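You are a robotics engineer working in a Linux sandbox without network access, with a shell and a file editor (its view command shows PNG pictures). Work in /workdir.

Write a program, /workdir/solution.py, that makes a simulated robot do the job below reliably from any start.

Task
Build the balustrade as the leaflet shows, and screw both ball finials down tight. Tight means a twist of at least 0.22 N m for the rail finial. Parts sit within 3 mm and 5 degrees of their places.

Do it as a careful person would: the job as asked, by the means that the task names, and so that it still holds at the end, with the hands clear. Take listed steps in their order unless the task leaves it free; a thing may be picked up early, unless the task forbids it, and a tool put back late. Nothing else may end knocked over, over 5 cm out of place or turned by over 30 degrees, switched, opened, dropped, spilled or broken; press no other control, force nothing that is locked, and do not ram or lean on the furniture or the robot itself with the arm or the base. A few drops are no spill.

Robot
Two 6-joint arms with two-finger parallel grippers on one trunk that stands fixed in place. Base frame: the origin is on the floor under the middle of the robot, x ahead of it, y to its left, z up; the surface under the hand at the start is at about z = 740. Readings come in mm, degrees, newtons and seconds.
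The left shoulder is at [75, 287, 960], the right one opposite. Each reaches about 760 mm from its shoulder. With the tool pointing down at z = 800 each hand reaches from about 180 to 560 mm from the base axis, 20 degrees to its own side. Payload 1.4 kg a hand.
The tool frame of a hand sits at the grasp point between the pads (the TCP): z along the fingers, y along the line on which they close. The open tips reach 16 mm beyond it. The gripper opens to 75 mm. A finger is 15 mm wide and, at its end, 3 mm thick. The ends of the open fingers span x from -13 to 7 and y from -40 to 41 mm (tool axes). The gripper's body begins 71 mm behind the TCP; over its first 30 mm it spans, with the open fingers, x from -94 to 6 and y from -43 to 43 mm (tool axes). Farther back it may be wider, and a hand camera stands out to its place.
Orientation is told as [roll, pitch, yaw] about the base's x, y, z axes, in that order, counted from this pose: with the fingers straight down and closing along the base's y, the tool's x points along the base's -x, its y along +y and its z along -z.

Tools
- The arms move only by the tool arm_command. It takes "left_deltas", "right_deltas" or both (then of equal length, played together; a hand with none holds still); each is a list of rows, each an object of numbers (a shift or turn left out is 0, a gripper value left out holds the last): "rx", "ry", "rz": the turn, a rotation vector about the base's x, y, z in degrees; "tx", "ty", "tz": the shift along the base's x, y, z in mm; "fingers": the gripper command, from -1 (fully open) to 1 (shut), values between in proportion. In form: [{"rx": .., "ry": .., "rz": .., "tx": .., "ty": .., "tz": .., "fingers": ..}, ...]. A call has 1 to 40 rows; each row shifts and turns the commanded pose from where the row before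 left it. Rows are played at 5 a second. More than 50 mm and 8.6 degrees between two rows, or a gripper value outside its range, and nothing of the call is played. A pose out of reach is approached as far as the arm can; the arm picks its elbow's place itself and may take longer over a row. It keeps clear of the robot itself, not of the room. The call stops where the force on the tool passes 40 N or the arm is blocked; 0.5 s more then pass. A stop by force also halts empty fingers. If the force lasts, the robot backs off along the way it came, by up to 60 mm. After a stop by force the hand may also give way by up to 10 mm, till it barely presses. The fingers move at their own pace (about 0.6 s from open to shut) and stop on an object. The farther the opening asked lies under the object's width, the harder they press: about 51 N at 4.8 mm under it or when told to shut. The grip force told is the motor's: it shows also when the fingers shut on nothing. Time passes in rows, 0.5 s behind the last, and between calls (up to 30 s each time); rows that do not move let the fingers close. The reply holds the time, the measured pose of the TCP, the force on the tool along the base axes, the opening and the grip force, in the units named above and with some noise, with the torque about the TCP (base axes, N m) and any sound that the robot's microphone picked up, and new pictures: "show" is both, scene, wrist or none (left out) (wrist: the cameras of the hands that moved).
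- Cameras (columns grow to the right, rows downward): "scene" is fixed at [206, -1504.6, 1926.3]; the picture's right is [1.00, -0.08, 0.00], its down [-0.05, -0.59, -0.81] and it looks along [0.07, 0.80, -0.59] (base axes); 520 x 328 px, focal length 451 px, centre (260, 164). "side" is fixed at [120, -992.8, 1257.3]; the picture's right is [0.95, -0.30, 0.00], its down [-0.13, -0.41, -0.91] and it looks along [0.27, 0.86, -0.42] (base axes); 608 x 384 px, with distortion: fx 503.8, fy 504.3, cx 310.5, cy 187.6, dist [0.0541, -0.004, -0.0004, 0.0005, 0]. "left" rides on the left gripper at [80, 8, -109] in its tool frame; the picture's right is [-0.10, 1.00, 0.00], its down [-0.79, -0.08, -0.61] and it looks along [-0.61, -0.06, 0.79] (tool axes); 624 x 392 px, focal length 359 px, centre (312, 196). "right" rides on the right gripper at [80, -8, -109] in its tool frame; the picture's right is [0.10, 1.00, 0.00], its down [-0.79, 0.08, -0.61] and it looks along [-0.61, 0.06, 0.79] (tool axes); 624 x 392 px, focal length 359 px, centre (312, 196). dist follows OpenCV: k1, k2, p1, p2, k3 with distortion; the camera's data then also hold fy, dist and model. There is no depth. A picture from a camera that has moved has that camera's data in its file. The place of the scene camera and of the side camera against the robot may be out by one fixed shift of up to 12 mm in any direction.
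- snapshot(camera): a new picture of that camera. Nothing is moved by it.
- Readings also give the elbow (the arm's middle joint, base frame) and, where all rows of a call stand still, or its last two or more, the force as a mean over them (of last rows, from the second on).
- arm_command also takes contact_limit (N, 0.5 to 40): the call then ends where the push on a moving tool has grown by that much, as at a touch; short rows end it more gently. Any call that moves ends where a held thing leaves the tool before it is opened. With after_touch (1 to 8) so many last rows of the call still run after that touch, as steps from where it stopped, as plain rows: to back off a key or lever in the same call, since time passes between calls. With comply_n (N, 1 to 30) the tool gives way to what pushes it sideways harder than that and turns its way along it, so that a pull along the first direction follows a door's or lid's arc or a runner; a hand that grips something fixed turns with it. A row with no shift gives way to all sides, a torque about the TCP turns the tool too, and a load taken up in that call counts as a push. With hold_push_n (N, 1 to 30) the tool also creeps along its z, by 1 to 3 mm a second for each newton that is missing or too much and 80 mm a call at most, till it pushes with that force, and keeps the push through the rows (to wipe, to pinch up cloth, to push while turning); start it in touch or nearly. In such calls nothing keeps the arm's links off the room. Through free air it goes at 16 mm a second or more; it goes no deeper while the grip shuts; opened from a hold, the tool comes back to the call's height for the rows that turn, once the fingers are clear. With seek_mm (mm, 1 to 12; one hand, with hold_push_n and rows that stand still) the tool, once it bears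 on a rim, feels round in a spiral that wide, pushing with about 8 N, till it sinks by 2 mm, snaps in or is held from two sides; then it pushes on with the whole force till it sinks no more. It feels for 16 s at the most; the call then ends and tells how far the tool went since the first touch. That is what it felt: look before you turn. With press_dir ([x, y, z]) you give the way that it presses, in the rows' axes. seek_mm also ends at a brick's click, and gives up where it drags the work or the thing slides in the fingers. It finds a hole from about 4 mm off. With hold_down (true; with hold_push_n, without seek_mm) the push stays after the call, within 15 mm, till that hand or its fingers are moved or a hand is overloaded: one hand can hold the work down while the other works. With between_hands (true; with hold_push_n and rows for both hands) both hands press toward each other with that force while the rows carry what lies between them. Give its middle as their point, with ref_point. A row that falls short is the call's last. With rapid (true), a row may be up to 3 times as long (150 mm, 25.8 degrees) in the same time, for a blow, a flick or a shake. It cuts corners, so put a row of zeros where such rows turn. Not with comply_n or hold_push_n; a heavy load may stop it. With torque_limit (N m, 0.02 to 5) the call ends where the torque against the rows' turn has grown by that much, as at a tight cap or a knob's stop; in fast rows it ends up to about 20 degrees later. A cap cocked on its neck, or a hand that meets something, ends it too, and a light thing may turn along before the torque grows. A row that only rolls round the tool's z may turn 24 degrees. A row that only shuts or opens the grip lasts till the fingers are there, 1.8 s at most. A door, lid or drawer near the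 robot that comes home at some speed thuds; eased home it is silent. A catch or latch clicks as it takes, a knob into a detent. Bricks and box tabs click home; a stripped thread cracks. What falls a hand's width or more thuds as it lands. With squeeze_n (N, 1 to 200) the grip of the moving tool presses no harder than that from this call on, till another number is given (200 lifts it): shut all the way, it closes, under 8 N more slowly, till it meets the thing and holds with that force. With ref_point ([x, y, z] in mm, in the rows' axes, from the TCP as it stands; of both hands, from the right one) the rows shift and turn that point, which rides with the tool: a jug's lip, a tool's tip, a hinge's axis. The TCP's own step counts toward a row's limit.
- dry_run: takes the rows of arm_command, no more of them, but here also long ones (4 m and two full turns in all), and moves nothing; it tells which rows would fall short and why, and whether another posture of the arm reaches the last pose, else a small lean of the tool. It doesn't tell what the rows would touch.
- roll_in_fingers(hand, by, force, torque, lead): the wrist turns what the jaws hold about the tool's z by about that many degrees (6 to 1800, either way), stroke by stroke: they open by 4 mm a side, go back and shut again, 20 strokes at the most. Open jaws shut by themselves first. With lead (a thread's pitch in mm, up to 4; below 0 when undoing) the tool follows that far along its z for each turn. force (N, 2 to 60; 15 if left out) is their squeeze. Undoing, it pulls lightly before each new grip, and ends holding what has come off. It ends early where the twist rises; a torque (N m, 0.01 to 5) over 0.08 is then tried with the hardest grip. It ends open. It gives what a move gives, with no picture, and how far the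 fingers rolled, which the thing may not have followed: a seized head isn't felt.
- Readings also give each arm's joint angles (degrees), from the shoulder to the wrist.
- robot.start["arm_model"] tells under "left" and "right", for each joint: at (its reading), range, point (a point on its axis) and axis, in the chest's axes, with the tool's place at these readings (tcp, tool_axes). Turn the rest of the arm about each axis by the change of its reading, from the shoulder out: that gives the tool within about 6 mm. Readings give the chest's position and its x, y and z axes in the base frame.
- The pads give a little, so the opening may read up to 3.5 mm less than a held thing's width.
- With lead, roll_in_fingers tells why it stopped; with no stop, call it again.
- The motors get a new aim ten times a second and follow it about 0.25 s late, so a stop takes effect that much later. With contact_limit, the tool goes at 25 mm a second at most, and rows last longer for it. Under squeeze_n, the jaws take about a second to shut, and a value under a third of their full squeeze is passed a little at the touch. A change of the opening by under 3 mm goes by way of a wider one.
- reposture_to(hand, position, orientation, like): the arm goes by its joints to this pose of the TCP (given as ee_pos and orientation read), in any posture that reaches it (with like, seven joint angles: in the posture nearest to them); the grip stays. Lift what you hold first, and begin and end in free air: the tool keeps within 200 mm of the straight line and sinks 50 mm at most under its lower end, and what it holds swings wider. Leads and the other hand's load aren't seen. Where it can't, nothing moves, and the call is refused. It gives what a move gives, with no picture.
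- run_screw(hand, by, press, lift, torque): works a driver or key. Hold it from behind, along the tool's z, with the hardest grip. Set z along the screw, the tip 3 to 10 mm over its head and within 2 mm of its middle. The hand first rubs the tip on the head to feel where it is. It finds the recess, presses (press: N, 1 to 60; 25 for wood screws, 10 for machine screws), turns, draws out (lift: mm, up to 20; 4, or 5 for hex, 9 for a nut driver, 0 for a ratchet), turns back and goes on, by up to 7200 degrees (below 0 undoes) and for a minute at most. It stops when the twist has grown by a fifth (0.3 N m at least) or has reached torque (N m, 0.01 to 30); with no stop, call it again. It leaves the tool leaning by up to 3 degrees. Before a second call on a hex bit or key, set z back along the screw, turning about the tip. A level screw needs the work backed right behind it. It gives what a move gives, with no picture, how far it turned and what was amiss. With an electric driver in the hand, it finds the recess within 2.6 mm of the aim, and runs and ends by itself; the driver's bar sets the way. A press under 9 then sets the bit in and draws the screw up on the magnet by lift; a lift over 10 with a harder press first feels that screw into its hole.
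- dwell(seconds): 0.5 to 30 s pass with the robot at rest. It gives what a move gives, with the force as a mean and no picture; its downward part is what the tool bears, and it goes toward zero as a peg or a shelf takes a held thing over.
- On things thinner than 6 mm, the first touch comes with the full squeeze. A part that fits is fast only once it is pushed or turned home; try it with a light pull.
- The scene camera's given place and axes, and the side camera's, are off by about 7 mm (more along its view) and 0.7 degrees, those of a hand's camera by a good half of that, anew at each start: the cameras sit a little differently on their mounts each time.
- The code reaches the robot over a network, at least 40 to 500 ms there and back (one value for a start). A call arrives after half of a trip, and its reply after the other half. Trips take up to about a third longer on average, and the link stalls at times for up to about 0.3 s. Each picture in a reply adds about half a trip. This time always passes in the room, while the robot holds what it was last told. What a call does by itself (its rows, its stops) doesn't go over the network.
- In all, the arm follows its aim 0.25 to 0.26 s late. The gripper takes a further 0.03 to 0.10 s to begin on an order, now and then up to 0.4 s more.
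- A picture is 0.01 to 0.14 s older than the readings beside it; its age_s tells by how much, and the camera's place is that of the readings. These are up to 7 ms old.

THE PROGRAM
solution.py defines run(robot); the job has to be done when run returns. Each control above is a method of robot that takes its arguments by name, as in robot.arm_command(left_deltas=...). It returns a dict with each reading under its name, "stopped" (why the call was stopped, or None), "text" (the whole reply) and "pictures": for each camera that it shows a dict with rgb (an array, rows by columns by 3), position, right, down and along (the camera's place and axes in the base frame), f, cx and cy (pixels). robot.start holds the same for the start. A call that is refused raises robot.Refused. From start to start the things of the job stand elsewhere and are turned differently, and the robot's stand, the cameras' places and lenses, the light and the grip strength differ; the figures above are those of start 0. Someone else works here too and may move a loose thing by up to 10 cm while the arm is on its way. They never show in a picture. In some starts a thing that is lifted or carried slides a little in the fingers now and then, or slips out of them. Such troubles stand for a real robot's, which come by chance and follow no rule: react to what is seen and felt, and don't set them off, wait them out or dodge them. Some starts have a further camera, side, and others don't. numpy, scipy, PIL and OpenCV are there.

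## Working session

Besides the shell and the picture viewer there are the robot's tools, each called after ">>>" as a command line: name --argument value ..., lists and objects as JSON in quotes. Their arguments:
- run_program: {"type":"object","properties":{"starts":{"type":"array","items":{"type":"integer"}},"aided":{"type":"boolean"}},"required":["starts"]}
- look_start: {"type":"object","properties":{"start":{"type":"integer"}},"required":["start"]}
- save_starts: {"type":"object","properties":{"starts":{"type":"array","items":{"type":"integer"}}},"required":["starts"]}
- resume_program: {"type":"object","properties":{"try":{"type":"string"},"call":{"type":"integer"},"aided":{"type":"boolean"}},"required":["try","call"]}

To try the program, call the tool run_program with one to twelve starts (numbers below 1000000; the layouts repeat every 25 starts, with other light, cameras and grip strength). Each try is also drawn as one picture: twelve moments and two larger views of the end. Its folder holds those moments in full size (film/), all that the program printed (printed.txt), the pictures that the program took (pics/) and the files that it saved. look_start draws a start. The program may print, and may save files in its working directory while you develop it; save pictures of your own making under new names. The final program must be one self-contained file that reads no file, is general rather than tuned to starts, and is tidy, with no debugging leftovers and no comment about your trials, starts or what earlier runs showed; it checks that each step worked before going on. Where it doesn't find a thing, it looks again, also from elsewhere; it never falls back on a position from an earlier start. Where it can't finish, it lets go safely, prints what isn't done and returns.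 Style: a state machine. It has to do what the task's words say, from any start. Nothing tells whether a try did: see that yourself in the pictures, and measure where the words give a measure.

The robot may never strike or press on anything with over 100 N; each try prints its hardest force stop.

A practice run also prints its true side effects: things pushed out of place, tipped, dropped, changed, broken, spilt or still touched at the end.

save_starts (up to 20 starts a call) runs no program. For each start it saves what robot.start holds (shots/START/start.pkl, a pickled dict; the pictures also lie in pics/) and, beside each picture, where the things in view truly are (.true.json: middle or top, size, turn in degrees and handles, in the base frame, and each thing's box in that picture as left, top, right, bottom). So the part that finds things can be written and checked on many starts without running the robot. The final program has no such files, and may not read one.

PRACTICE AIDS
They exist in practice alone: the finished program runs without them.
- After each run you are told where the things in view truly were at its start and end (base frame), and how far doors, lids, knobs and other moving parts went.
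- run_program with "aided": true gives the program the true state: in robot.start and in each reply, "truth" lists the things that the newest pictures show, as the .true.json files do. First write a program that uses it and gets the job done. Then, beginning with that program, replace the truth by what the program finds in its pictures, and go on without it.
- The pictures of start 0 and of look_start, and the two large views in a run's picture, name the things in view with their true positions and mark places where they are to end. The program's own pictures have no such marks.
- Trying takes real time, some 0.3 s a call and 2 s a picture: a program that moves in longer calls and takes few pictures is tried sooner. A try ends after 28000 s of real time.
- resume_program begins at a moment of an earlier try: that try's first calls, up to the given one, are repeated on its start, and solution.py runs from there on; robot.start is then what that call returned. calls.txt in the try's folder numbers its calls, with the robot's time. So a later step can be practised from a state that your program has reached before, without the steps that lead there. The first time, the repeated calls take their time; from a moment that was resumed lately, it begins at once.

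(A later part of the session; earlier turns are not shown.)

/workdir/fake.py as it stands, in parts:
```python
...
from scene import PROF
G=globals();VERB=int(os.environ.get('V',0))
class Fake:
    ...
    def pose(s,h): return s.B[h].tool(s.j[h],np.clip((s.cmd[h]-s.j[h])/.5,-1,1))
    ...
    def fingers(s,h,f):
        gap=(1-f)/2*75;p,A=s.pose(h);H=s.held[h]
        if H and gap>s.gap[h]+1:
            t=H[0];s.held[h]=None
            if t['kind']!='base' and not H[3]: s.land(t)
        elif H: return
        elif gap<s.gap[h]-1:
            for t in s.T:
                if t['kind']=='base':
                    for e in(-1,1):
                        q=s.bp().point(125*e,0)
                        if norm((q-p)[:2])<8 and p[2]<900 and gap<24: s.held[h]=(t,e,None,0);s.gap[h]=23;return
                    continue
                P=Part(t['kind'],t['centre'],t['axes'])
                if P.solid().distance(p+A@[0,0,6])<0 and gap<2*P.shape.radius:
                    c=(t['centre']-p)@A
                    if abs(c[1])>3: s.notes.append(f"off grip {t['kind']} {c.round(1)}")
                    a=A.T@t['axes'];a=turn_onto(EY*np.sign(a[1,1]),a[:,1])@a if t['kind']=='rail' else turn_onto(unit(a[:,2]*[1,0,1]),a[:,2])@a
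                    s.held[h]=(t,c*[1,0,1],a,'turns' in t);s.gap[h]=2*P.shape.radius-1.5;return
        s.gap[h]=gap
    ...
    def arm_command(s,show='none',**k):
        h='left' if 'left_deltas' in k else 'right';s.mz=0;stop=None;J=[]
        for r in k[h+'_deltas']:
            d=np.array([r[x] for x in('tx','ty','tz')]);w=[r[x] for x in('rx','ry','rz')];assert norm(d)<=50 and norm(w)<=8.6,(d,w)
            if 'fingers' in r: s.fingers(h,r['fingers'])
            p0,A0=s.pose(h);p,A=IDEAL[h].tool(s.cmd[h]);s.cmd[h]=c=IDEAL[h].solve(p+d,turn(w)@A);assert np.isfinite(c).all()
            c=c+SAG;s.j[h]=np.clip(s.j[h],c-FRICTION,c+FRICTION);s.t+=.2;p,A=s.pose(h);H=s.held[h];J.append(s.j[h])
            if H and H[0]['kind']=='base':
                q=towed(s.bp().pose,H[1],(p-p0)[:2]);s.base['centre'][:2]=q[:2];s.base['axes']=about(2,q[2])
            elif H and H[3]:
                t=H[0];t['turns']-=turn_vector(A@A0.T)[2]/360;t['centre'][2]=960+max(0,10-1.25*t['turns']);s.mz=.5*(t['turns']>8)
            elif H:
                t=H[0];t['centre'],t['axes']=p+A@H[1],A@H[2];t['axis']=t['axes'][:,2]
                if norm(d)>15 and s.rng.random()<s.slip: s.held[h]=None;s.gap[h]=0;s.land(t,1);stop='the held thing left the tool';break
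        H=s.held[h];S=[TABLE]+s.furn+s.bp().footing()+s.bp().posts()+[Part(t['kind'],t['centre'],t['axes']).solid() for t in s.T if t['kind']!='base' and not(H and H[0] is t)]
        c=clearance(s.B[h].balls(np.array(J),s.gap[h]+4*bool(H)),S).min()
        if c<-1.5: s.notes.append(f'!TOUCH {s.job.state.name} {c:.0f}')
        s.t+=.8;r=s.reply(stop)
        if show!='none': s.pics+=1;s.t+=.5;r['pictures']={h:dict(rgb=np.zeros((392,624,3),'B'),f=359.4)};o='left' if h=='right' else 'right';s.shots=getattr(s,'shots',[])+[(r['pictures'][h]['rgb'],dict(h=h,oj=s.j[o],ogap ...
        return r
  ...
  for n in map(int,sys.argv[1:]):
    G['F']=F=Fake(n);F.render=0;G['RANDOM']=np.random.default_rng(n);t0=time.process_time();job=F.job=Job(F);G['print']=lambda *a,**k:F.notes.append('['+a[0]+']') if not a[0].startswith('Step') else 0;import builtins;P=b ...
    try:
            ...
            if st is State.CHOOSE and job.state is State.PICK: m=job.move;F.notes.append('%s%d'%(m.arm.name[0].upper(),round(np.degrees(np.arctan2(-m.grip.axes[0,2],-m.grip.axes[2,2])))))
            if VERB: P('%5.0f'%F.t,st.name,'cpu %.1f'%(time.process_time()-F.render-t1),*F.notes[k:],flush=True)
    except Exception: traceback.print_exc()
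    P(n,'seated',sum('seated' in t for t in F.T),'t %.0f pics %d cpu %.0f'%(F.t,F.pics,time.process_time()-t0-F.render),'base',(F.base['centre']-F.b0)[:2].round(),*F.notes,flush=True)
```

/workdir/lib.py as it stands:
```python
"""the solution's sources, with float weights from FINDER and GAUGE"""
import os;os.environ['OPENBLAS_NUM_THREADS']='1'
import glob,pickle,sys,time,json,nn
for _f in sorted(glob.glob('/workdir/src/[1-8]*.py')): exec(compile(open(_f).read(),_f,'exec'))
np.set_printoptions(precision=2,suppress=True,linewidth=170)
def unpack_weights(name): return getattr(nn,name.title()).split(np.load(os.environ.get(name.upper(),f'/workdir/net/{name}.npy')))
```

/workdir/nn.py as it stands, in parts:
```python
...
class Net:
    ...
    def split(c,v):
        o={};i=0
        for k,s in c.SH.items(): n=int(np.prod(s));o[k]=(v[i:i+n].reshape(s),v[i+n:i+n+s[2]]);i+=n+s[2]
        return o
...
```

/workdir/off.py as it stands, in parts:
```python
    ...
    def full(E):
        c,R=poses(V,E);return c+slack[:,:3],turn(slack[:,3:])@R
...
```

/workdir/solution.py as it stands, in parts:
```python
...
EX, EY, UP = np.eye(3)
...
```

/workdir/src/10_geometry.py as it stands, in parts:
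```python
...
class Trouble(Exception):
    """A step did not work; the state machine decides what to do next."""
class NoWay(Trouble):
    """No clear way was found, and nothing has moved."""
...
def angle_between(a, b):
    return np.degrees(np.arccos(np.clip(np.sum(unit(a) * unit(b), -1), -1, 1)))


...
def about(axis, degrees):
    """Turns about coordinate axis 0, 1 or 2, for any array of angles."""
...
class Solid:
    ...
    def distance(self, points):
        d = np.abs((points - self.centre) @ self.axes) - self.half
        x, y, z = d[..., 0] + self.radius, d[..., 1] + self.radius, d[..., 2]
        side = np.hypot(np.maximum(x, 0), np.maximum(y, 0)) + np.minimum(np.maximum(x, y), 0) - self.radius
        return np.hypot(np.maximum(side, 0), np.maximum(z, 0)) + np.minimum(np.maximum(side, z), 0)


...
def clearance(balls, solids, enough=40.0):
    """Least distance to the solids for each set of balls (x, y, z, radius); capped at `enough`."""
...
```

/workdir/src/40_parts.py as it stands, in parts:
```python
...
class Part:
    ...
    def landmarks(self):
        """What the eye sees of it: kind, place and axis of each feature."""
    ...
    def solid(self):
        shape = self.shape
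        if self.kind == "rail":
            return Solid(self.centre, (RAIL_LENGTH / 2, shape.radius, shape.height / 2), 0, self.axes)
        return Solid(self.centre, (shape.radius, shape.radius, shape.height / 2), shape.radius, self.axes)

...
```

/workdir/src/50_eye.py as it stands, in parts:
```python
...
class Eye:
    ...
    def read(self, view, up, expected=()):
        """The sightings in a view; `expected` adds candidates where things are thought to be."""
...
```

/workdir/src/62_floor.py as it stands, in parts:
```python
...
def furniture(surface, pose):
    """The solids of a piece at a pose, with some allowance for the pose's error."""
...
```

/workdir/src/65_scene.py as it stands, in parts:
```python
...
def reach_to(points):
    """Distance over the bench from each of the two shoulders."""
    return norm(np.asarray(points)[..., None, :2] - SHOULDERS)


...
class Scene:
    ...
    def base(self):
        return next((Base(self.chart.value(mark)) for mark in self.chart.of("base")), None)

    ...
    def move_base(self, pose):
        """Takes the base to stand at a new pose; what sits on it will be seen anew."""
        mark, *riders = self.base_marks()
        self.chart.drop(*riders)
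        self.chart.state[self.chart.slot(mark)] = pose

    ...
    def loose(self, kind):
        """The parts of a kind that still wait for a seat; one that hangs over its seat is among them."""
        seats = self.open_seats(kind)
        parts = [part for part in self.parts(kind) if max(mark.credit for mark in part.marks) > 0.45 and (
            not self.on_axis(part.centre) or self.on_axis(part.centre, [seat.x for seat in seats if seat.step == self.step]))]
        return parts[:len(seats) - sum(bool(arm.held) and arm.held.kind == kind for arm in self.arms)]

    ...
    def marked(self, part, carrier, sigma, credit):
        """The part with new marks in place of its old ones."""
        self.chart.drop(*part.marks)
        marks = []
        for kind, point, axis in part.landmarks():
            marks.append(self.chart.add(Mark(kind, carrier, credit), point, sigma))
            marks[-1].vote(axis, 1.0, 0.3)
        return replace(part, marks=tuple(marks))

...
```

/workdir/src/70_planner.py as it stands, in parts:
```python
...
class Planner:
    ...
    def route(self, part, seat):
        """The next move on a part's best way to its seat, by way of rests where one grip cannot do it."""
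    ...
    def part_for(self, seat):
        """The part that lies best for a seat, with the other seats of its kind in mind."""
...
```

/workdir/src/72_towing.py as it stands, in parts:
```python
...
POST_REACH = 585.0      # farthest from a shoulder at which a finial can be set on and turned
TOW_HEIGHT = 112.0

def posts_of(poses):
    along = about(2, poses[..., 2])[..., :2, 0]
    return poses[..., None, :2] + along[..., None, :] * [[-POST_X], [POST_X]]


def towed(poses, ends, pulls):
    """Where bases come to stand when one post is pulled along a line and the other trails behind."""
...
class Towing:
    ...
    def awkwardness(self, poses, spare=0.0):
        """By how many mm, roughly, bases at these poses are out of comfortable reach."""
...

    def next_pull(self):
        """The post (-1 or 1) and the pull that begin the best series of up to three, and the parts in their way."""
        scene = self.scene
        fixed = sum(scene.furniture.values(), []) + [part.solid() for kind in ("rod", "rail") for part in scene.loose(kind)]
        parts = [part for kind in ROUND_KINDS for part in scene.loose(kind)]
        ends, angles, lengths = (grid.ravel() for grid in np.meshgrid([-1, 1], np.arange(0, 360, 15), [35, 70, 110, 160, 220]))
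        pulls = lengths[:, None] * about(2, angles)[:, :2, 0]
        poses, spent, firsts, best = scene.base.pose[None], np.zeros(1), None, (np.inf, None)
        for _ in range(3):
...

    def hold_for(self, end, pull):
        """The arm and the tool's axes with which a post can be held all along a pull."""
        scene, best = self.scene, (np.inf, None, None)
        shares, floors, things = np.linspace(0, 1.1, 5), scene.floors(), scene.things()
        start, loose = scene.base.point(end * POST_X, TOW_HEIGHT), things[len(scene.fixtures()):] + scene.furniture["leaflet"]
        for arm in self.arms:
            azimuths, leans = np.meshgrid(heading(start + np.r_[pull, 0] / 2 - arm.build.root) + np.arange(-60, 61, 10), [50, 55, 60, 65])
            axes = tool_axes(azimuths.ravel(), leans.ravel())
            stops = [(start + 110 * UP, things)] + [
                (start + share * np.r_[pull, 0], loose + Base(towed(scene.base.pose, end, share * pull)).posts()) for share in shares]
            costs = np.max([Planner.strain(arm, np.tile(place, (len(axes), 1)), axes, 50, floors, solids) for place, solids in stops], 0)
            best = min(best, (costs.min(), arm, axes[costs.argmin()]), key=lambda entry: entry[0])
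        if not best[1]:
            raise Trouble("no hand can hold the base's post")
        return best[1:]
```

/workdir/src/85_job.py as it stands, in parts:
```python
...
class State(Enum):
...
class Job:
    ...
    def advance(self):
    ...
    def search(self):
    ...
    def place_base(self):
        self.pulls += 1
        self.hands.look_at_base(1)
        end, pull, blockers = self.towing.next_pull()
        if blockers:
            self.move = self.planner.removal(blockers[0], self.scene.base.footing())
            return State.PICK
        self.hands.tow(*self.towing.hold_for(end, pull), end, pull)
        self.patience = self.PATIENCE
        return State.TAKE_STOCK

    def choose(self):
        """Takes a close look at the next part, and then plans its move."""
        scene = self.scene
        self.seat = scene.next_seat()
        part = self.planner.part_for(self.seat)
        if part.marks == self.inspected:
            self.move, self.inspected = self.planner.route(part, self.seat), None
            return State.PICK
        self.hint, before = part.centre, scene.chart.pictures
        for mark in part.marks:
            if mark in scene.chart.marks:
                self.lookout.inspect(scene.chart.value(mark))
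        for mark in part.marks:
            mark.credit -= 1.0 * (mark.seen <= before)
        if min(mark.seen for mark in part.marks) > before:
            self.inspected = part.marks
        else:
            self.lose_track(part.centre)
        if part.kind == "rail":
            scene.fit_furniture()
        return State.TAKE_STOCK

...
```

```bash
cd /workdir; python3 - <<'E'
p='/workdir/src/65_scene.py';s=open(p).read()
s=s.replace('''        marks = []
        for kind, point, axis in part.landmarks():
''','''        marks, buried = [], part.kind == "rod" and not carrier and part.tilt < 20
        for kind, point, axis in part.landmarks()[:1 if buried else 2]:
''')
open(p,'w').write(s)
p='/workdir/src/85_job.py';s=open(p).read()
s=s.replace('''        part = self.planner.part_for(self.seat)
        if part.marks == self.inspected:
            self.move, self.inspected = self.planner.route(part, self.seat), None
            return State.PICK
        self.hint, before = part.centre, scene.chart.pictures
''','''        inspected, self.inspected = self.inspected, None
        for part in scene.loose(self.seat.kind):
            if part.marks == inspected:
                self.move = self.planner.route(part, self.seat)
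                return State.PICK
        part, before = self.planner.part_for(self.seat), scene.chart.pictures
''')
open(p,'w').write(s)
E
(timeout 570 python3 fake.py 0 1 2 3 4 5 > /tmp/a.txt 2>&1 &  timeout 570 python3 fake.py 8 9 14 19 21 23 >/tmp/b.txt 2>&1; wait); cat /tmp/a.txt /tmp/b.txt | grep -v ^Step | cut -c1-1200
```

```text
Trouble: the fingers have not closed on the collar.
Trouble: the fingers have not closed on the collar.
Trouble: the fingers have not closed on the collar.
Trouble: the fingers have not closed on the collar.
Trouble: the fingers have not closed on the collar.
Trouble: the fingers have not closed on the collar.
Trouble: the fingers have not closed on the collar.
Trouble: the fingers have not closed on the collar.
Trouble: the fingers have not closed on the collar.
Trouble: the fingers have not closed on the collar.
Not done: step 7, the collar is not in place.
Not done: step 7, the collar is not in place.
Not done: step 8, the finial is not in place.
Not done: step 8, the finial is not in place.
0 seated 12 t 1428 pics 95 cpu 29 base [0. 0.] L55 cover:0.3/14 R50 cover:1.2/60 L70 rod:0.4/-1 R75 rod:0.5/-2 L65 off grip rod [40.3  6.1 17.3] rod:0.5/-2 L-30 cup:0.2/-1 L-45 sleeve:0.9/-2 L55 sleeve:0.9/-2 R55 urn:0.4/-2 L25 bead:0.1/6 R25 bead:0.3/6 R30 rail:0.5/0 L55 !TOUCH PICK -7 !TOUCH RECOVER -7 !TOUCH RECOVER -7 L55 !TOUCH PICK -7 !TOUCH RECOVER -7 !TOUCH RECOVER -7 L55 !TOUCH PICK -8 !TOUCH RECOVER -8 !TOUCH RECOVER -8 L55 !TOUCH PICK -7 !TOUCH RECOVER -7 !TOUCH RECOVER -7 L55 !TOUCH PICK -8 !TOUCH RECOVER -8 !TOUCH RECOVER -8 L55 !TOUCH PICK -7 !TOUCH RECOVER -7 !TOUCH RECOVER -7 L55 !TOUCH PICK -7 !TOUCH RECOVER -7 !TOUCH RECOVER -7 L55 !TOUCH PICK -7 !TOUCH RECOVER -7 !TOUCH RECOVER -7 L55 !TOUCH PICK -7 !TOUCH RECOVER -7 !TOUCH RECOVER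 -7 L55 !TOUCH PICK -8 !TOUCH RECOVER -8 !TOUCH RECOVER -7
Trouble: the rail is no longer where it was.
Trouble: the rail is no longer where it was.
Trouble: the rail is no longer where it was.
Trouble: the rail is no longer where it was.
Trouble: the rail is no longer where it was.
Trouble: the right arm cannot go that way.
Trouble: the right arm cannot go that way.
Trouble: the rail is no longer where it was.
Trouble: the rail is no longer where it was.
Trouble: the rail is no longer where it was.
Not done: step 6, the rail is not in place.
Not done: step 7, the collar is not in place.
Not done: step 7, the collar is not in place.
Not done: step 8, the finial is not in place.
Not done: step 8, the finial is not in place.
1 seated 11 t 1217 pics 98 cpu 29 base [0. 0.] L25 cover:0.4/101 R55 cover:1.5/15 L65 rod:0.8/-1 R70 rod:0.3/-2 L70 rod:0.4/-1 L-35 (rest cup up -0) R55 cup:0.2/-1 R60 sleeve:0.6/-2 R55 sleeve:1.1/-2 R60 urn:0.2/-1 R50 bead:0.5/-2 R25 bead:0.5/7 R35 R35 R35 R35 R35 R35 R35 R35 R35 R35
Trouble: the rail is no longer where it was.
Trouble: the rail is no longer where it was.
Trouble: the rail is no longer where it was.
Trouble: the fingers have not closed on the collar.
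Trouble: the fingers have not closed on the collar.
Trouble: the fingers have not closed on the collar.
Trouble: the fingers have not closed on the collar.
Trouble: the fingers have not closed on the collar.
Trouble: the fingers have not closed on the collar.
Trouble: the fingers have not closed on the collar.
Trouble: the fingers have not closed on the collar.
Trouble: the fingers have not closed on the collar.
Trouble: the fingers have not closed on the collar.
Not done: step 7, the collar is not in place.
Not done: step 7, the collar is not in place.
Not done: step 8, the finial is not in place.
Not done: step 8, the finial is not in place.
2 seated 12 t 1259 pics 105 cpu 29 base [-17.   6.] !TOUCH PLACE_BASE -13 P R50 cover:2.0/59 L45 cover:0.4/80 L70 rod:0.2/-2 L70 rod:0.1/-1 L70 rod:0.6/-1 R55 cup:0.5/-1 R60 sleeve:0.7/-2 L55 sleeve:0.4/-1 L60 urn:0.4/-1 R45 bead:0.0/-2 L50 bead:0.4/-1 R35 R35 R35 R35 rail:0.6/-0 R45 !TOUCH PICK -8 !TOUCH RECOVER -8 !TOUCH RECOVER -8 R45 !TOUCH PICK -8 !TOUCH RECOVER -8 !TOUCH RECOVER -8 R45 !TOUCH PICK -8 !TOUCH RECOVER -8 !TOUCH RECOVER -8 R45 !TOUCH PICK -8 !TOUCH RECOVER -8 !TOUCH RECOVER -8 R45 !TOUCH PICK -8 !TOUCH RECOVER -8 !TOUCH RECOVER -8 R45 !TOUCH PICK -8 !TOUCH RECOVER -8 !TOUCH RECOVER -8 R45 !TOUCH PICK -8 !TOUCH RECOVER -8 !TOUCH RECOVER -8 R45 !TOUCH PICK -8 !TOUCH RECOVER -8 !TOUCH RECOVER -8 R45 !TOUCH PICK -8 !TOUCH RECOVER -8 !TOUCH RECOVER -8 R45 !TOUCH PICK -8 !TOUCH RECOVER -8 !TOUCH RECOVER -8
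Trouble: the rail is no longer where it was.
Trouble: the rail is no longer where it was.
Trouble: the rail is no longer where it was.
Trouble: the rail is no longer where it was.
Trouble: the rail is no longer where it was.
Trouble: the rail is no longer where it was.
Trouble: the rail is no longer where it was.
Trouble: the fingers have not closed on the collar.
Trouble: the fingers have not closed on the collar.
Trouble: the fingers have not closed on the collar.
Trouble: the fingers have not closed on the collar.
Trouble: the fingers have not closed on the collar.
Trouble: the fingers have not closed on the collar.
Trouble: the fingers have not closed on the collar.
Trouble: the fingers have not closed on the collar.
Trouble: the fingers have not closed on the collar.
Trouble: the fingers have not closed on the collar.
Not done: step 7, the collar is not in place.
Not done: step 7, the collar is not in place.
Not done: step 8, the finial is not in place.
Not done: step 8, the finial is not in place.
3 seated 12 t 1679 pics 115 cpu 36 base [0. 0.] L-35 cover:1.7/46 R55 cover:0.5/15 R75 rod:0.0/-1 L70 rod:0.3/-2 L70 rod:0.7/-1 R-20 cup:0.3/-1 R55 sleeve:0.4/-1 L55 sleeve:0.5/-2 R55 urn:0.5/-1 R-35 bead:0.3/-1 R25 bead:0.2/7 R35 R35 R35 R35 R35 R35 R35 R35 rail:1.0/0 L50 !TOUCH PICK -8 !TOUCH RECOVER -8 !TOUCH RECOVER -8 L50 !TOUCH PICK -7 !TOUCH RECOVER -7 !TOUCH RECOVER -7 L50 !TOUCH PICK -7 !TOUCH RECOVER -7 !TOUCH RECOVER -7 L50 !TOUCH PICK -7 !TOUCH RECOVER -7 !TOUCH RECOVER -7 L50 !TOUCH PICK -8 !TOUCH RECOVER -8 !TOUCH RECOVER -8 L50 !TOUCH PICK -8 !TOUCH RECOVER -8 !TOUCH RECOVER -8 L50 !TOUCH PICK -8 !TOUCH RECOVER -8 !TOUCH RECOVER -8 L50 !TOUCH PICK -7 !TOUCH RECOVER -7 !TOUCH RECOVER -7 L50 !TOUCH PICK -7 !TOUCH RECOVER -7 !TOUCH RECOVER -7 L50 !TOUCH PICK -8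 !TOUCH RECOVER -8 !TOUCH RECOVER -8
Trouble: the rail is no longer where it was.
Trouble: the rail is no longer where it was.
Trouble: the rail is no longer where it was.
Trouble: the rail is no longer where it was.
Trouble: the rail is no longer where it was.
Trouble: the rail is not down in its seat.
Trouble: the fingers have not closed on the collar.
Trouble: the fingers have not closed on the collar.
Trouble: the fingers have not closed on the collar.
Trouble: the fingers have not closed on the collar.
Trouble: the fingers have not closed on the collar.
Trouble: the fingers have not closed on the collar.
Trouble: the fingers have not closed on the collar.
Trouble: the fingers have not closed on the collar.
Trouble: the fingers have not closed on the collar.
Trouble: the fingers have not closed on the collar.
Not done: step 7, the collar is not in place.
Not done: step 7, the collar is not in place.
Not done: step 8, the finial is not in place.
Not done: step 8, the finial is not in place.
4 seated 12 t 1679 pics 124 cpu 35 base [-34.  -6.] !TOUCH PLACE_BASE -5 P !TOUCH PLACE_BASE -4 P !TOUCH PLACE_BASE -6 P !TOUCH PLACE_BASE -3 P !TOUCH PLACE_BASE -13 P !TOUCH PLACE_BASE -12 P L55 cover:0.7/16 L55 cover:0.1/15 L70 rod:0.5/-1 L70 rod:0.4/-1 L70 rod:0.1/-1 L55 sleeve:0.7/-0 L-40 cup:0.6/-1 L55 sleeve:0.8/-1 R50 bead:0.4/47 L55 urn:0.6/-1 R25 bead:0.1/7 L35 L35 L35 L35 L35 L35 rail:0.7/-1 L55 !TOUCH PICK -8 !TOUCH RECOVER -8 !TOUCH RECOVER -8 L55 !TOUCH PICK -8 !TOUCH RECOVER -8 !TOUCH RECOVER -8 L55 !TOUCH PICK -8 !TOUCH RECOVER -8 !TOUCH RECOVER -8 L55 !TOUCH PICK -8 !TOUCH RECOVER -8 !TOUCH RECOVER -8 L55 !TOUCH PICK -8 !TOUCH RECOVER -8 !TOUCH RECOVER -8 L55 !TOUCH PICK -8 !TOUCH RECOVER -8 !TOUCH RECOVER -8 L55 !TOUCH PICK -8 !TOUCH RECOVER -8 !TOUCH RECOVER -8 L55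 !TOUCH PICK -8 !TOUCH RECOVER -8 !TOUCH RECOVER -8 L55 !TOUCH PICK -8 !TOUCH RECOVER -8 !TOUCH RECOVER -8 L55 !TOUCH PICK -8 !TOUCH RECOVER -8 !TOUCH RECOVER -8
Trouble: the fingers have not closed on the collar.
Trouble: the fingers have not closed on the collar.
Trouble: the fingers have not closed on the collar.
Trouble: the fingers have not closed on the collar.
Trouble: the fingers have not closed on the collar.
Trouble: the fingers have not closed on the collar.
Trouble: the rail is not down in its seat.
Trouble: the fingers have not closed on the collar.
Trouble: the fingers have not closed on the collar.
Trouble: the fingers have not closed on the collar.
Trouble: the fingers have not closed on the collar.
Trouble: the fingers have not closed on the collar.
Trouble: the fingers have not closed on the collar.
Trouble: the fingers have not closed on the collar.
Trouble: the fingers have not closed on the collar.
Trouble: the fingers have not closed on the collar.
Trouble: the fingers have not closed on the collar.
Not done: step 7, the collar is not in place.
Not done: step 7, the collar is not in place.
Not done: step 8, the finial is not in place.
Not done: step 8, the finial is not in place.
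5 seated 12 t 1435 pics 118 cpu 32 base [0. 0.] P !TOUCH PICK -8 !TOUCH RECOVER -8 !TOUCH RECOVER -8 P !TOUCH PICK -8 !TOUCH RECOVER -8 !TOUCH RECOVER -8 P !TOUCH PICK -8 !TOUCH RECOVER -8 !TOUCH RECOVER -8 P !TOUCH PICK -8 !TOUCH RECOVER -8 !TOUCH RECOVER -8 P !TOUCH PICK -8 !TOUCH RECOVER -8 !TOUCH RECOVER -8 P !TOUCH PICK -8 !TOUCH RECOVER -8 !TOUCH RECOVER -8 L50 cover:1.2/61 R55 cover:0.1/16 L70 rod:0.5/-1 R70 rod:0.5/-1 R70 rod:0.3/-1 L65 (rest cup lying 0) L-40 (rest cup up -0) R55 cup:0.2/-2 L55 sleeve:0.4/-2 R55 sleeve:0.6/-1 R145 (rest urn lying -1) L55 (rest urn up -1) R60 urn:0.4/-1 R50 bead:0.1/-1 R25 bead:0.5/6 R-20 rail:0.3/0 R45 !TOUCH PICK -8 !TOUCH RECOVER -8 !TOUCH RECOVER -8 R45 !TOUCH PICK -7 !TOUCH RECOVER -7 !TOUCH RECOVER -7 R45 !TOUCH PICK -8 !TOUCH RECOVER -8 !TOUCH RECOVER -8 R45 !TOUCH PICK -8 !TOUCH RECOVER -8 !TOUCH RECOVER -8 R45 !TOUCH PICK -8 !TOUCH RECOVER -8 !TOUCH RECOVER -8 R45 !TOUCH PICK -8 !TOUCH RECOVER -8 !TOUCH RECOVER -8 R45 !TOUCH PICK -8 !TOUCH RECOVER -8 !TOUCH RECOVER -8 R45 !TOUCH PICK -8 !TOUCH RECOVER -8 !TOUCH RECOVER -8 R45 !TOUCH PICK -8 !TOUCH RECOVER -8 !TOUCH RECOVER -8 R45 !TOUCH PICK -8 !TOUCH RECOVER -8 !TOUCH RECOVER -8
Trouble: there is no way to take the cover to its seat.
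Trouble: there is no way to take the cover to its seat.
Trouble: there is no way to take the cover to its seat.
Trouble: there is no way to take the cover to its seat.
Trouble: there is no way to take the cover to its seat.
Trouble: there is no way to take the cover to its seat.
Trouble: there is no way to take the cover to its seat.
Trouble: there is no way to take the cover to its seat.
Trouble: there is no way to take the cover to its seat.
Not done: step 2, the cover is not in place.
Not done: step 2, the cover is not in place.
Not done: step 3, the rod is not in place.
Not done: step 3, the rod is not in place.
Not done: step 3, the rod is not in place.
Not done: step 4, the cup is not in place.
Not done: step 4, the sleeve is not in place.
Not done: step 4, the sleeve is not in place.
Not done: step 5, the urn is not in place.
Not done: step 5, the bead is not in place.
Not done: step 5, the bead is not in place.
Not done: step 6, the rail is not in place.
Not done: step 7, the collar is not in place.
Not done: step 7, the collar is not in place.
Not done: step 8, the finial is not in place.
Not done: step 8, the finial is not in place.
8 seated 0 t 531 pics 46 cpu 16 base [-51. -68.] !TOUCH PLACE_BASE -14 P !TOUCH PLACE_BASE -12 P !TOUCH PLACE_BASE -3 P !TOUCH PLACE_BASE -14 P !TOUCH PLACE_BASE -13 P !TOUCH PLACE_BASE -17 P L60 (rest sleeve up -1) L-35 (rest cup up -1)
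Trouble: the fingers have not closed on the rail.
Trouble: the fingers have not closed on the rail.
Trouble: the fingers have not closed on the rail.
Trouble: the fingers have not closed on the rail.
Trouble: the fingers have not closed on the rail.
Trouble: the fingers have not closed on the rail.
Trouble: the fingers have not closed on the rail.
Trouble: the fingers have not closed on the rail.
Trouble: the fingers have not closed on the rail.
Trouble: the fingers have not closed on the rail.
Not done: step 6, the rail is not in place.
Not done: step 7, the collar is not in place.
Not done: step 7, the collar is not in place.
Not done: step 8, the finial is not in place.
Not done: step 8, the finial is not in place.
9 seated 11 t 1358 pics 108 cpu 40 base [-81.  43.] !TOUCH PLACE_BASE -17 P L0 (rest cover up -1) R55 cover:0.3/15 L-35 cover:1.1/45 R70 rod:0.3/-1 R70 rod:0.2/-1 R75 rod:0.2/-1 L-45 (rest sleeve up -0) L55 sleeve:0.2/-0 L50 (rest cup up -1) R-35 cup:0.5/-1 R60 sleeve:0.3/-1 R35 bead:0.3/-0 R60 urn:0.8/-1 R25 bead:0.3/6 R30 !TOUCH PICK -11 !TOUCH RECOVER -11 !TOUCH RECOVER -11 R30 !TOUCH PICK -11 !TOUCH RECOVER -11 !TOUCH RECOVER -11 R30 !TOUCH PICK -11 !TOUCH RECOVER -11 !TOUCH RECOVER -11 R30 !TOUCH PICK -11 !TOUCH RECOVER -11 !TOUCH RECOVER -11 R30 !TOUCH PICK -11 !TOUCH RECOVER -11 !TOUCH RECOVER -11 R30 !TOUCH PICK -11 !TOUCH RECOVER -11 !TOUCH RECOVER -11 R30 !TOUCH PICK -11 !TOUCH RECOVER -11 !TOUCH RECOVER -11 R30 !TOUCH PICK -11 !TOUCH RECOVER -11 !TOUCH RECOVER -11 R30 !TOUCH PICK -11 !TOUCH RECOVER -11 !TOUCH RECOVER -11 R30 !TOUCH PICK -11 !TOUCH RECOVER -11 !TOUCH RECOVER -11
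Trouble: the left arm finds no clear way.
Trouble: the left arm finds no clear way.
Trouble: there is no way to take the bead to its seat.
Trouble: there is no way to take the bead to its seat.
Trouble: there is no way to take the bead to its seat.
Trouble: there is no way to take the bead to its seat.
Trouble: there is no way to take the bead to its seat.
Trouble: there is no way to take the bead to its seat.
Trouble: there is no way to take the bead to its seat.
Trouble: there is no way to take the bead to its seat.
Trouble: there is no way to take the bead to its seat.
Trouble: there is no way to take the bead to its seat.
Trouble: there is no way to take the bead to its seat.
Trouble: there is no way to take the bead to its seat.
Trouble: there is no way to take the bead to its seat.
Not done: step 5, the bead is not in place.
Not done: step 6, the rail is not in place.
Not done: step 7, the collar is not in place.
Not done: step 7, the collar is not in place.
Not done: step 8, the finial is not in place.
Not done: step 8, the finial is not in place.
14 seated 10 t 1041 pics 86 cpu 24 base [0. 0.] L-20 cover:0.8/46 L0 (rest cover up -1) L55 cover:0.6/15 L-55 !TOUCH PICK -6 rod:0.7/-1 L-50 L-50 !TOUCH PICK -7 rod:0.6/-1 L-50 rod:0.1/-2 L-35 sleeve:0.3/-1 L-35 cup:0.6/-1 L-50 sleeve:0.4/-2 R50 (rest urn up -1) L-45 (rest bead up 0) L-40 bead:0.2/-1 L55 urn:0.3/-2
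Trouble: the fingers have not closed on the collar.
Trouble: the fingers have not closed on the collar.
Trouble: the fingers have not closed on the collar.
Trouble: the fingers have not closed on the collar.
Trouble: the fingers have not closed on the collar.
Trouble: the fingers have not closed on the collar.
Trouble: the fingers have not closed on the collar.
Trouble: the fingers have not closed on the collar.
Trouble: the fingers have not closed on the collar.
Trouble: the fingers have not closed on the collar.
Not done: step 7, the collar is not in place.
Not done: step 7, the collar is not in place.
Not done: step 8, the finial is not in place.
Not done: step 8, the finial is not in place.
19 seated 12 t 1302 pics 111 cpu 32 base [-19. -21.] S S S S S S !TOUCH PLACE_BASE -15 P L0 (rest cover up 1) L50 cover:0.5/60 S S S S S S L0 (rest cover up -0) L-35 cover:1.2/45 L45 rod:0.6/-1 L65 rod:0.3/-1 L70 rod:0.5/-1 L-45 cup:0.5/-1 L55 sleeve:0.4/-1 L55 sleeve:0.2/-1 L60 urn:0.5/-2 L55 bead:0.4/-1 L25 bead:0.2/8 L35 rail:0.3/0 L50 !TOUCH PICK -8 !TOUCH RECOVER -8 !TOUCH RECOVER -8 L50 !TOUCH PICK -8 !TOUCH RECOVER -8 !TOUCH RECOVER -8 L50 !TOUCH PICK -8 !TOUCH RECOVER -8 !TOUCH RECOVER -8 L50 !TOUCH PICK -8 !TOUCH RECOVER -8 !TOUCH RECOVER -8 L50 !TOUCH PICK -8 !TOUCH RECOVER -8 !TOUCH RECOVER -8 L50 !TOUCH PICK -8 !TOUCH RECOVER -8 !TOUCH RECOVER -8 L50 !TOUCH PICK -8 !TOUCH RECOVER -8 !TOUCH RECOVER -8 L50 !TOUCH PICK -8 !TOUCH RECOVER -8 !TOUCH RECOVER -8 L50 !TOUCH PICK -8 !TOUCH RECOVER -8 !TOUCH RECOVER -8 L50 !TOUCH PICK -8 !TOUCH RECOVER -8 !TOUCH RECOVER -8
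Trouble: the rail is no longer where it was.
Trouble: the left arm cannot go that way.
Trouble: the rail is no longer where it was.
Trouble: the rail is no longer where it was.
Trouble: the rail is no longer where it was.
Trouble: the rail is no longer where it was.
Trouble: the fingers have not closed on the collar.
Trouble: the fingers have not closed on the collar.
Trouble: the fingers have not closed on the collar.
Trouble: the fingers have not closed on the collar.
Trouble: the fingers have not closed on the collar.
Trouble: the fingers have not closed on the collar.
Trouble: the fingers have not closed on the collar.
Trouble: the fingers have not closed on the collar.
Trouble: the fingers have not closed on the collar.
Trouble: the fingers have not closed on the collar.
Not done: step 7, the collar is not in place.
Not done: step 7, the collar is not in place.
Not done: step 8, the finial is not in place.
Not done: step 8, the finial is not in place.
21 seated 12 t 1642 pics 136 cpu 40 base [-121.   43.] !TOUCH PLACE_BASE -16 P !TOUCH PLACE_BASE -10 P !TOUCH PLACE_BASE -17 P !TOUCH PLACE_BASE -14 P P !TOUCH PLACE_BASE -6 P L0 !TOUCH PICK -2 (rest cover up 0) L55 cover:1.1/15 L25 cover:0.5/100 L70 rod:0.5/-1 L70 rod:0.6/-1 L70 rod:0.0/-1 L65 sleeve:0.1/-1 L-35 cup:0.3/-1 L65 (rest sleeve up -2) L60 sleeve:0.9/-1 R45 (rest bead up -0) L50 bead:0.3/45 L65 !TOUCH PICK -2 urn:0.2/-1 L25 bead:0.4/7 L35 L35 L35 L35 L35 L35 L35 rail:0.6/-0 R0 !TOUCH PICK -7 !TOUCH RECOVER -7 !TOUCH RECOVER -7 R0 !TOUCH PICK -7 !TOUCH RECOVER -7 !TOUCH RECOVER -7 R0 !TOUCH PICK -7 !TOUCH RECOVER -7 !TOUCH RECOVER -7 R0 !TOUCH PICK -7 !TOUCH RECOVER -7 !TOUCH RECOVER -7 R0 !TOUCH PICK -8 !TOUCH RECOVER -8 !TOUCH RECOVER -8 R0 !TOUCH PICK -7 !TOUCH RECOVER -7 !TOUCH RECOVER -7 R0 !TOUCH PICK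 -7 !TOUCH RECOVER -7 !TOUCH RECOVER -7 R0 !TOUCH PICK -8 !TOUCH RECOVER -8 !TOUCH RECOVER -8 R0 !TOUCH PICK -7 !TOUCH RECOVER -7 !TOUCH RECOVER -7 R0 !TOUCH PICK -7 !TOUCH RECOVER -7 !TOUCH RECOVER -7
Trouble: there is no way to take the urn to its seat.
Trouble: there is no way to take the urn to its seat.
Trouble: there is no way to take the urn to its seat.
Trouble: there is no way to take the urn to its seat.
Trouble: there is no way to take the urn to its seat.
Trouble: there is no way to take the urn to its seat.
Trouble: there is no way to take the urn to its seat.
Trouble: there is no way to take the urn to its seat.
Trouble: there is no way to take the urn to its seat.
Trouble: there is no way to take the urn to its seat.
Trouble: there is no way to take the urn to its seat.
Trouble: there is no way to take the urn to its seat.
Not done: step 5, the urn is not in place.
Not done: step 5, the bead is not in place.
Not done: step 5, the bead is not in place.
Not done: step 6, the rail is not in place.
Not done: step 7, the collar is not in place.
Not done: step 7, the collar is not in place.
Not done: step 8, the finial is not in place.
Not done: step 8, the finial is not in place.
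23 seated 8 t 780 pics 68 cpu 14 base [0. 0.] L50 cover:0.2/60 L0 (rest cover up -1) R55 cover:1.1/16 R70 rod:0.3/-1 L70 rod:0.3/-1 L70 rod:0.7/-1 L50 cup:0.5/15 R55 sleeve:0.3/-2 R60 sleeve:0.4/-1
```

```bash
cd /workdir; python3 - <<'E'
s=open('fake.py').read()
s=s.replace("if P.solid().distance(p+A@[0,0,6])<0 and","if P.solid().distance(p+np.outer([0,6,12],A[:,2])).min()<0 and")
s=s.replace("G=globals();","import lib;G=lib.__dict__;").replace("G['F']=F=Fake(n)","F=Fake(n)")
s=s.replace("        if c<-1.5:","        if c<-1.5 and not(H and H[0]['kind']=='base'):")
s=s.replace("F.notes.append('['+a[0]+']') if not a[0].startswith('Step') else 0","F.notes.append('['+a[0][9:]+']') if a[0].startswith('Tro') else 0")
s=s.replace("            if VERB:","            if sum(x[0]=='[' for x in F.notes)>int(os.environ.get('MAXT',2)): break\n            if VERB:")
s=s.replace("    P(n,'seated'","    F.notes=[x for x in F.notes if not(':' in x and '[' not in x and float(x.split(':')[1].split('/')[0])<1.6 and abs(int(x.split('/')[1]))<20)]\n    if os.environ.get('DUMP'): F.shots=0;pickle.dump((F,job),open('/tmp/job.pkl','wb'))\n    P(n,'seated'")
open('fake.py','w').write(s)
E
cat > dbg.py <<'E'
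from fake import *
import fake
for n in map(int,sys.argv[1:]):
    fake.F=F=Fake(n);F.render=0;job=F.job=Job(F);job.advance();T=job.towing;sc=job.scene
    print(n,sc.base.pose,T.awkwardness(sc.base.pose[None]))
    for i in range(6):
        if T.awkwardness(sc.base.pose[None])[0]==0: break
        end,pull,bl=T.next_pull()
        try: a,ax=T.hold_for(end,pull);a=a.name
        except Trouble: a='NONE'
        sc.move_base(towed(sc.base.pose,end,pull));print('  ',end,pull,[b.kind for b in bl],a,sc.base.pose,T.awkwardness(sc.base.pose[None]),T.awkwardness(sc.base.pose[None],15))
E
python3 dbg.py 4 8 21 2 5 16
```

```text
4 [558.41  54.59  12.75] [102.45]
   -1 [-35.   0.] [] right [524.15  51.06  11.1 ] [73.43] [88.43]
   -1 [154.55 -41.41] [] right [661.52  52.67  32.45] [174.61] [191.99]
   -1 [-155.56  155.56] [] right [524.19 123.32  -8.2 ] [64.26] [79.26]
   1 [18.12 67.61] [] left [542.04 157.27   7.27] [64.18] [79.18]
   -1 [  41.41 -154.55] [] right [551.22  71.77  42.76] [45.36] [60.36]
   1 [-30.31  17.5 ] [] left [533.28  77.61  50.56] [30.] [30.]
8 [664.91  35.39 -24.74] [217.2]
   -1 [ -9.06 -33.81] [] left [662.01  17.83 -16.76] [219.76] [234.76]
   -1 [-35.    60.62] [] right [619.04  58.44 -26.65] [178.83] [193.83]
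   -1 [ -0. -35.] [] right [625.31  38.25 -19.27] [190.06] [205.06]
   -1 [ 0. 35.] [] right [619.04  58.44 -26.65] [178.83] [193.83]
   -1 [ -0. -35.] [] right [625.31  38.25 -19.27] [190.06] [205.06]
   -1 [ 0. 35.] [] right [619.04  58.44 -26.65] [178.83] [193.83]
21 [702.5   96.4  -12.13] [243.51]
   -1 [-35.    60.62] [] left [660.43 134.63 -22.91] [191.89] [206.89]
   -1 [-30.31  17.5 ] [] left [629.32 150.28 -23.84] [157.38] [172.38]
   -1 [-70.   0.] [] right [563.78 161.9  -18.13] [92.24] [107.24]
   -1 [ -0. -35.] [] right [567.94 143.32 -10.36] [100.85] [115.85]
   -1 [ 0. 35.] [] right [563.78 161.9  -18.13] [92.24] [107.24]
   -1 [ -0. -35.] [] right [567.94 143.32 -10.36] [100.85] [115.85]
2 [514.63 -37.43  89.07] [30.]
   -1 [-33.81   9.06] [] left [497.96 -29.83  81.18] [0.] [0.]
5 [ 512.42 -145.42  -93.68] [30.]
   1 [-35.   0.] ['collar'] right [ 494.58 -147.73 -101.62] [0.] [0.]
16 [600.37 -25.94  27.02] [150.11]
   -1 [-17.5  -30.31] ['finial'] left [578.5  -48.4   31.14] [131.86] [146.86]
   -1 [160.   0.] ['finial'] right [701.95  -9.77  55.7 ] [203.03] [233.03]
   -1 [-155.56  155.56] [] right [599.68  60.3    8.18] [144.54] [159.54]
   -1 [ -0. -70.] [] right [590.53  22.48  23.55] [129.08] [144.08]
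   -1 [  -0. -110.] ['finial'] left [565.47 -50.24  44.26] [95.53] [110.53]
   -1 [110.   190.53] ['finial'] left [700.89 102.17  23.14] [215.33] [241.37]
```

```bash
cd /workdir; python3 - <<'E'
p='src/72_towing.py';s=open(p).read()
a=s.index('    def next_pull(self):');b=s.index('    def hold_for(')
s=s[:a]+'''    def openings(self, parts):
        """First pulls (post -1 or 1, and shift) of the best short series of pulls, found by a beam search."""
        scene = self.scene
        fixed = sum(scene.furniture.values(), []) + [part.solid() for kind in ("rod", "rail") for part in scene.loose(kind)]
        ends, angles, lengths = (grid.ravel() for grid in np.meshgrid([-1, 1], np.arange(0, 360, 15), [35, 65, 100, 140, 190]))
        pulls = lengths[:, None] * about(2, angles)[:, :2, 0]
        poses, spent, firsts, outcomes = scene.base.pose[None], np.zeros(1), None, np.full(len(pulls), np.inf)
        for _ in range(5):
            old, way = (grid.ravel() for grid in np.mgrid[:len(poses), :len(pulls)])
            post = posts_of(poses)[old, (ends[way] + 1) // 2]
            reaches = np.array([reach_to(post), reach_to(post + pulls[way])])
            keep = ((reaches.max(0) < TOW_REACH) & (reaches.min(0) > 340)).any(1)
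            old, way, stretch = old[keep], way[keep], np.maximum(reaches.max(0).min(1)[keep] - 620, 0)
            path = towed(poses[old, None], ends[way, None], pulls[way, None] * np.linspace(0.25, 1, 4)[:, None])
            outline = self.outline(path)
            keep = clearance(outline, fixed, 20).min(1) > np.minimum(16, clearance(self.outline(poses), fixed)[old] - 1)
            if not keep.any():
                break
            old, way, poses, outline = old[keep], way[keep], path[keep, -1], outline[keep]
            blockers = sum(clearance(outline, [part.solid()], 15).min(1) < 14 for part in parts)
            spent = spent[old] + 1 + lengths[way] / 150 + stretch[keep] / 80 + blockers
            firsts, left = way if firsts is None else firsts[old], self.awkwardness(poses, 25)
            np.minimum.at(outcomes, firsts, spent + left / 4 + 5 * (left > 0))
            if outcomes.min() < spent.min() + 1.2:
                break
            order = np.argsort(spent + left / 40)
            order = order[np.sort(np.unique(np.round(poses[order] / [30, 40, 10]), axis=0, return_index=True)[1])[:80]]
            poses, spent, firsts = poses[order], spent[order], firsts[order]
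        return [(ends[way], pulls[way]) for way in np.argsort(outcomes)[:20] if np.isfinite(outcomes[way])]

    def next_pull(self):
        """The post and the pull to go on with, and the parts that have to be moved out of their way first."""
        parts = [part for kind in ROUND_KINDS for part in self.scene.loose(kind)]
        for end, pull in self.openings(parts):
            outline = self.outline(towed(self.scene.base.pose, end, pull * np.linspace(0.1, 1, 10)[:, None]))
            with suppress(NoWay):
                return (*self.hold_for(end, pull), end, pull), [
                    part for part in parts if clearance(outline, [part.solid()]).min() < 14]
        raise Trouble("the base cannot be brought nearer")

'''+s[b:]
s=s.replace('''raise Trouble("no hand can hold''','''raise NoWay("no hand can hold''').replace("[50, 55, 60, 65]","[50, 55, 60, 65, 70]")
s=s.replace("TOW_HEIGHT = 112.0","TOW_HEIGHT, TOW_REACH = 112.0, 700.0")
open(p,'w').write(s)
p='src/85_job.py';s=open(p).read()
s=s.replace("end, pull, blockers = self.towing.next_pull()","pull, blockers = self.towing.next_pull()").replace("self.hands.tow(*self.towing.hold_for(end, pull), end, pull)","self.hands.tow(*pull)")
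open(p,'w').write(s)
s=open('dbg.py').read()
a=s.index("        end,pull,bl");b=s.index("        sc.move_base")
s=s[:a]+"        t0=time.time();(a,ax,end,pull),bl=T.next_pull();a=a.name,round(angle_between(ax[:,2],-UP)),round(time.time()-t0,1)\n"+s[b:]
open('dbg.py','w').write(s)
E
(python3 dbg.py 4 8 21 2 5 16 > /tmp/a.txt 2>&1 & python3 dbg.py 6 9 10 11 12 18 24 >/tmp/b.txt 2>&1; wait); cat /tmp/a.txt /tmp/b.txt
```

```text
4 [558.41  54.59  12.75] [102.45]
   -1 [ 16.82 -62.79] ['urn'] ('left', 65, 1.4) [564.14  22.03  27.55] [98.2] [113.2]
   1 [-70.71  70.71] ['urn'] ('left', 70, 1.3) [524.21  54.54  50.18] [30.] [30.]
   -1 [ 30.31 -17.5 ] ['urn'] ('left', 65, 1.3) [540.43  47.21  58.15] [30.] [30.]
   -1 [-30.31  17.5 ] ['urn'] ('left', 65, 1.3) [524.21  54.54  50.18] [30.] [30.]
   -1 [ 30.31 -17.5 ] ['urn'] ('left', 65, 1.4) [540.43  47.21  58.15] [30.] [30.]
   -1 [-30.31  17.5 ] ['urn'] ('left', 65, 1.3) [524.21  54.54  50.18] [30.] [30.]
8 [664.91  35.39 -24.74] [217.2]
   -1 [ 50.  -86.6] [] ('right', 70, 0.5) [724.75 -19.03  -9.26] [308.58] [338.58]
   -1 [-86.6  50. ] [] ('right', 65, 0.5) [634.92  16.6  -16.02] [195.14] [210.14]
   -1 [ 0. 65.] [] ('right', 65, 0.5) [623.35  54.16 -29.7 ] [177.73] [192.73]
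   -1 [ 17.5  -30.31] [] ('right', 65, 0.4) [645.19  32.16 -25.4 ] [196.62] [211.62]
   -1 [-17.5   30.31] [] ('right', 65, 0.5) [623.35  54.16 -29.7 ] [177.73] [192.73]
   -1 [ 17.5  -30.31] [] ('right', 65, 0.5) [645.19  32.16 -25.4 ] [196.62] [211.62]
21 [702.5   96.4  -12.13] [243.51]
   -1 [-96.59  25.88] [] ('right', 65, 0.9) [605.46 120.27 -13.08] [143.89] [158.89]
   1 [  0. 190.] [] ('left', 70, 1.0) [617.91 221.34  29.03] [112.46] [127.46]
   -1 [  36.23 -135.23] [] ('right', 65, 0.8) [613.08 130.2   56.92] [69.7] [84.7]
   1 [-33.81  -9.06] [] ('left', 65, 0.2) [589.89 114.94  62.56] [37.15] [52.15]
   1 [-140.    0.] [] ('left', 65, 0.0) [515.19 101.11  93.53] [0.] [0.]
2 [514.63 -37.43  89.07] [30.]
   -1 [-33.81   9.06] [] ('left', 70, 0.0) [497.96 -29.83  81.18] [0.] [0.]
5 [ 512.42 -145.42  -93.68] [30.]
   -1 [-35.   0.] [] ('right', 65, 0.0) [ 494.89 -145.32  -85.67] [30.] [30.]
   1 [-35.   0.] ['collar'] ('right', 65, 0.0) [ 477.36 -145.22  -93.68] [0.] [0.]
16 [600.37 -25.94  27.02] [150.11]
   -1 [16.82 62.79] ['finial'] ('left', 65, 0.9) [626.57  12.45  15.02] [178.14] [193.14]
   -1 [-45.96  45.96] [] ('right', 65, 0.9) [584.7   32.58   3.01] [144.95] [159.95]
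   1 [ 0. 65.] [] ('left', 70, 0.9) [590.39  66.3   17.62] [123.42] [138.42]
   -1 [  95.   -164.54] [] ('right', 65, 1.0) [629.42 -28.22  59.65] [114.86] [129.86]
   1 [-140.    0.] ['finial'] ('left', 65, 1.1) [553.03 -45.35  90.21] [30.] [30.]
   -1 [-35.   0.] ['finial'] ('right', 65, 1.0) [535.43 -46.5   82.21] [30.] [30.]
6 [480.18 -13.07  16.33] [52.44]
   1 [-32.5   56.29] [] ('left', 65, 0.0) [460.6   13.81  31.1 ] [0.] [0.]
9 [ 562.3  -104.56    2.03] [103.29]
   -1 [-32.5   56.29] [] ('left', 65, 0.8) [527.88 -74.96 -10.26] [69.7] [84.7]
   1 [-30.31 -17.5 ] [] ('right', 65, 0.3) [500.24 -80.85 -15.72] [35.39] [50.39]
   1 [-30.31 -17.5 ] [] ('right', 65, 0.0) [474.15 -85.91 -21.75] [0.] [0.]
10 [574.02 -67.57 -25.8 ] [96.36]
   1 [ -0. -65.] [] ('right', 70, 0.8) [ 588.57 -109.37  -38.37] [81.68] [96.68]
   -1 [ 9.06 33.81] [] ('left', 60, 0.5) [587.21 -87.14 -45.52] [72.11] [87.11]
   1 [-62.79 -16.82] [] ('right', 65, 0.3) [548.05 -85.76 -59.22] [30.] [30.]
   1 [-135.23  -36.23] ['bead'] ('right', 65, 0.1) [ 478.74 -104.4   -90.9 ] [0.] [0.]
11 [526.57 -22.99  13.87] [101.91]
   -1 [ 86.6 -50. ] [] ('left', 65, 0.6) [597.84 -36.73  31.99] [143.37] [158.37]
   1 [-135.23   36.23] [] ('left', 70, 0.2) [505.27 -42.03  59.54] [0.] [0.]
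12 [524.07 -41.85   1.19] [89.18]
   1 [-17.5  -30.31] [] ('right', 70, 0.3) [507.21 -56.7   -5.91] [61.25] [76.25]
   1 [-45.96 -45.96] [] ('right', 65, 0.0) [466.96 -76.12 -18.38] [0.] [0.]
18 [504.46  26.58  -8.37] [83.6]
   1 [  0. 140.] [] ('left', 70, 0.3) [513.1   99.46  23.04] [33.02] [48.02]
   1 [-24.75  24.75] [] ('left', 65, 0.0) [495.85 109.4   30.65] [0.] [0.]
24 [589.81 -83.09 -16.74] [119.23]
   -1 [-16.82  62.79] [] ('right', 65, 1.2) [563.14 -43.94 -28.5 ] [88.7] [103.7]
   1 [-70.71 -70.71] [] ('right', 70, 0.7) [523.91 -76.91 -51.17] [30.] [30.]
   1 [-135.23  -36.23] [] ('right', 65, 0.1) [450.77 -86.58 -82.52] [0.] [30.]
```

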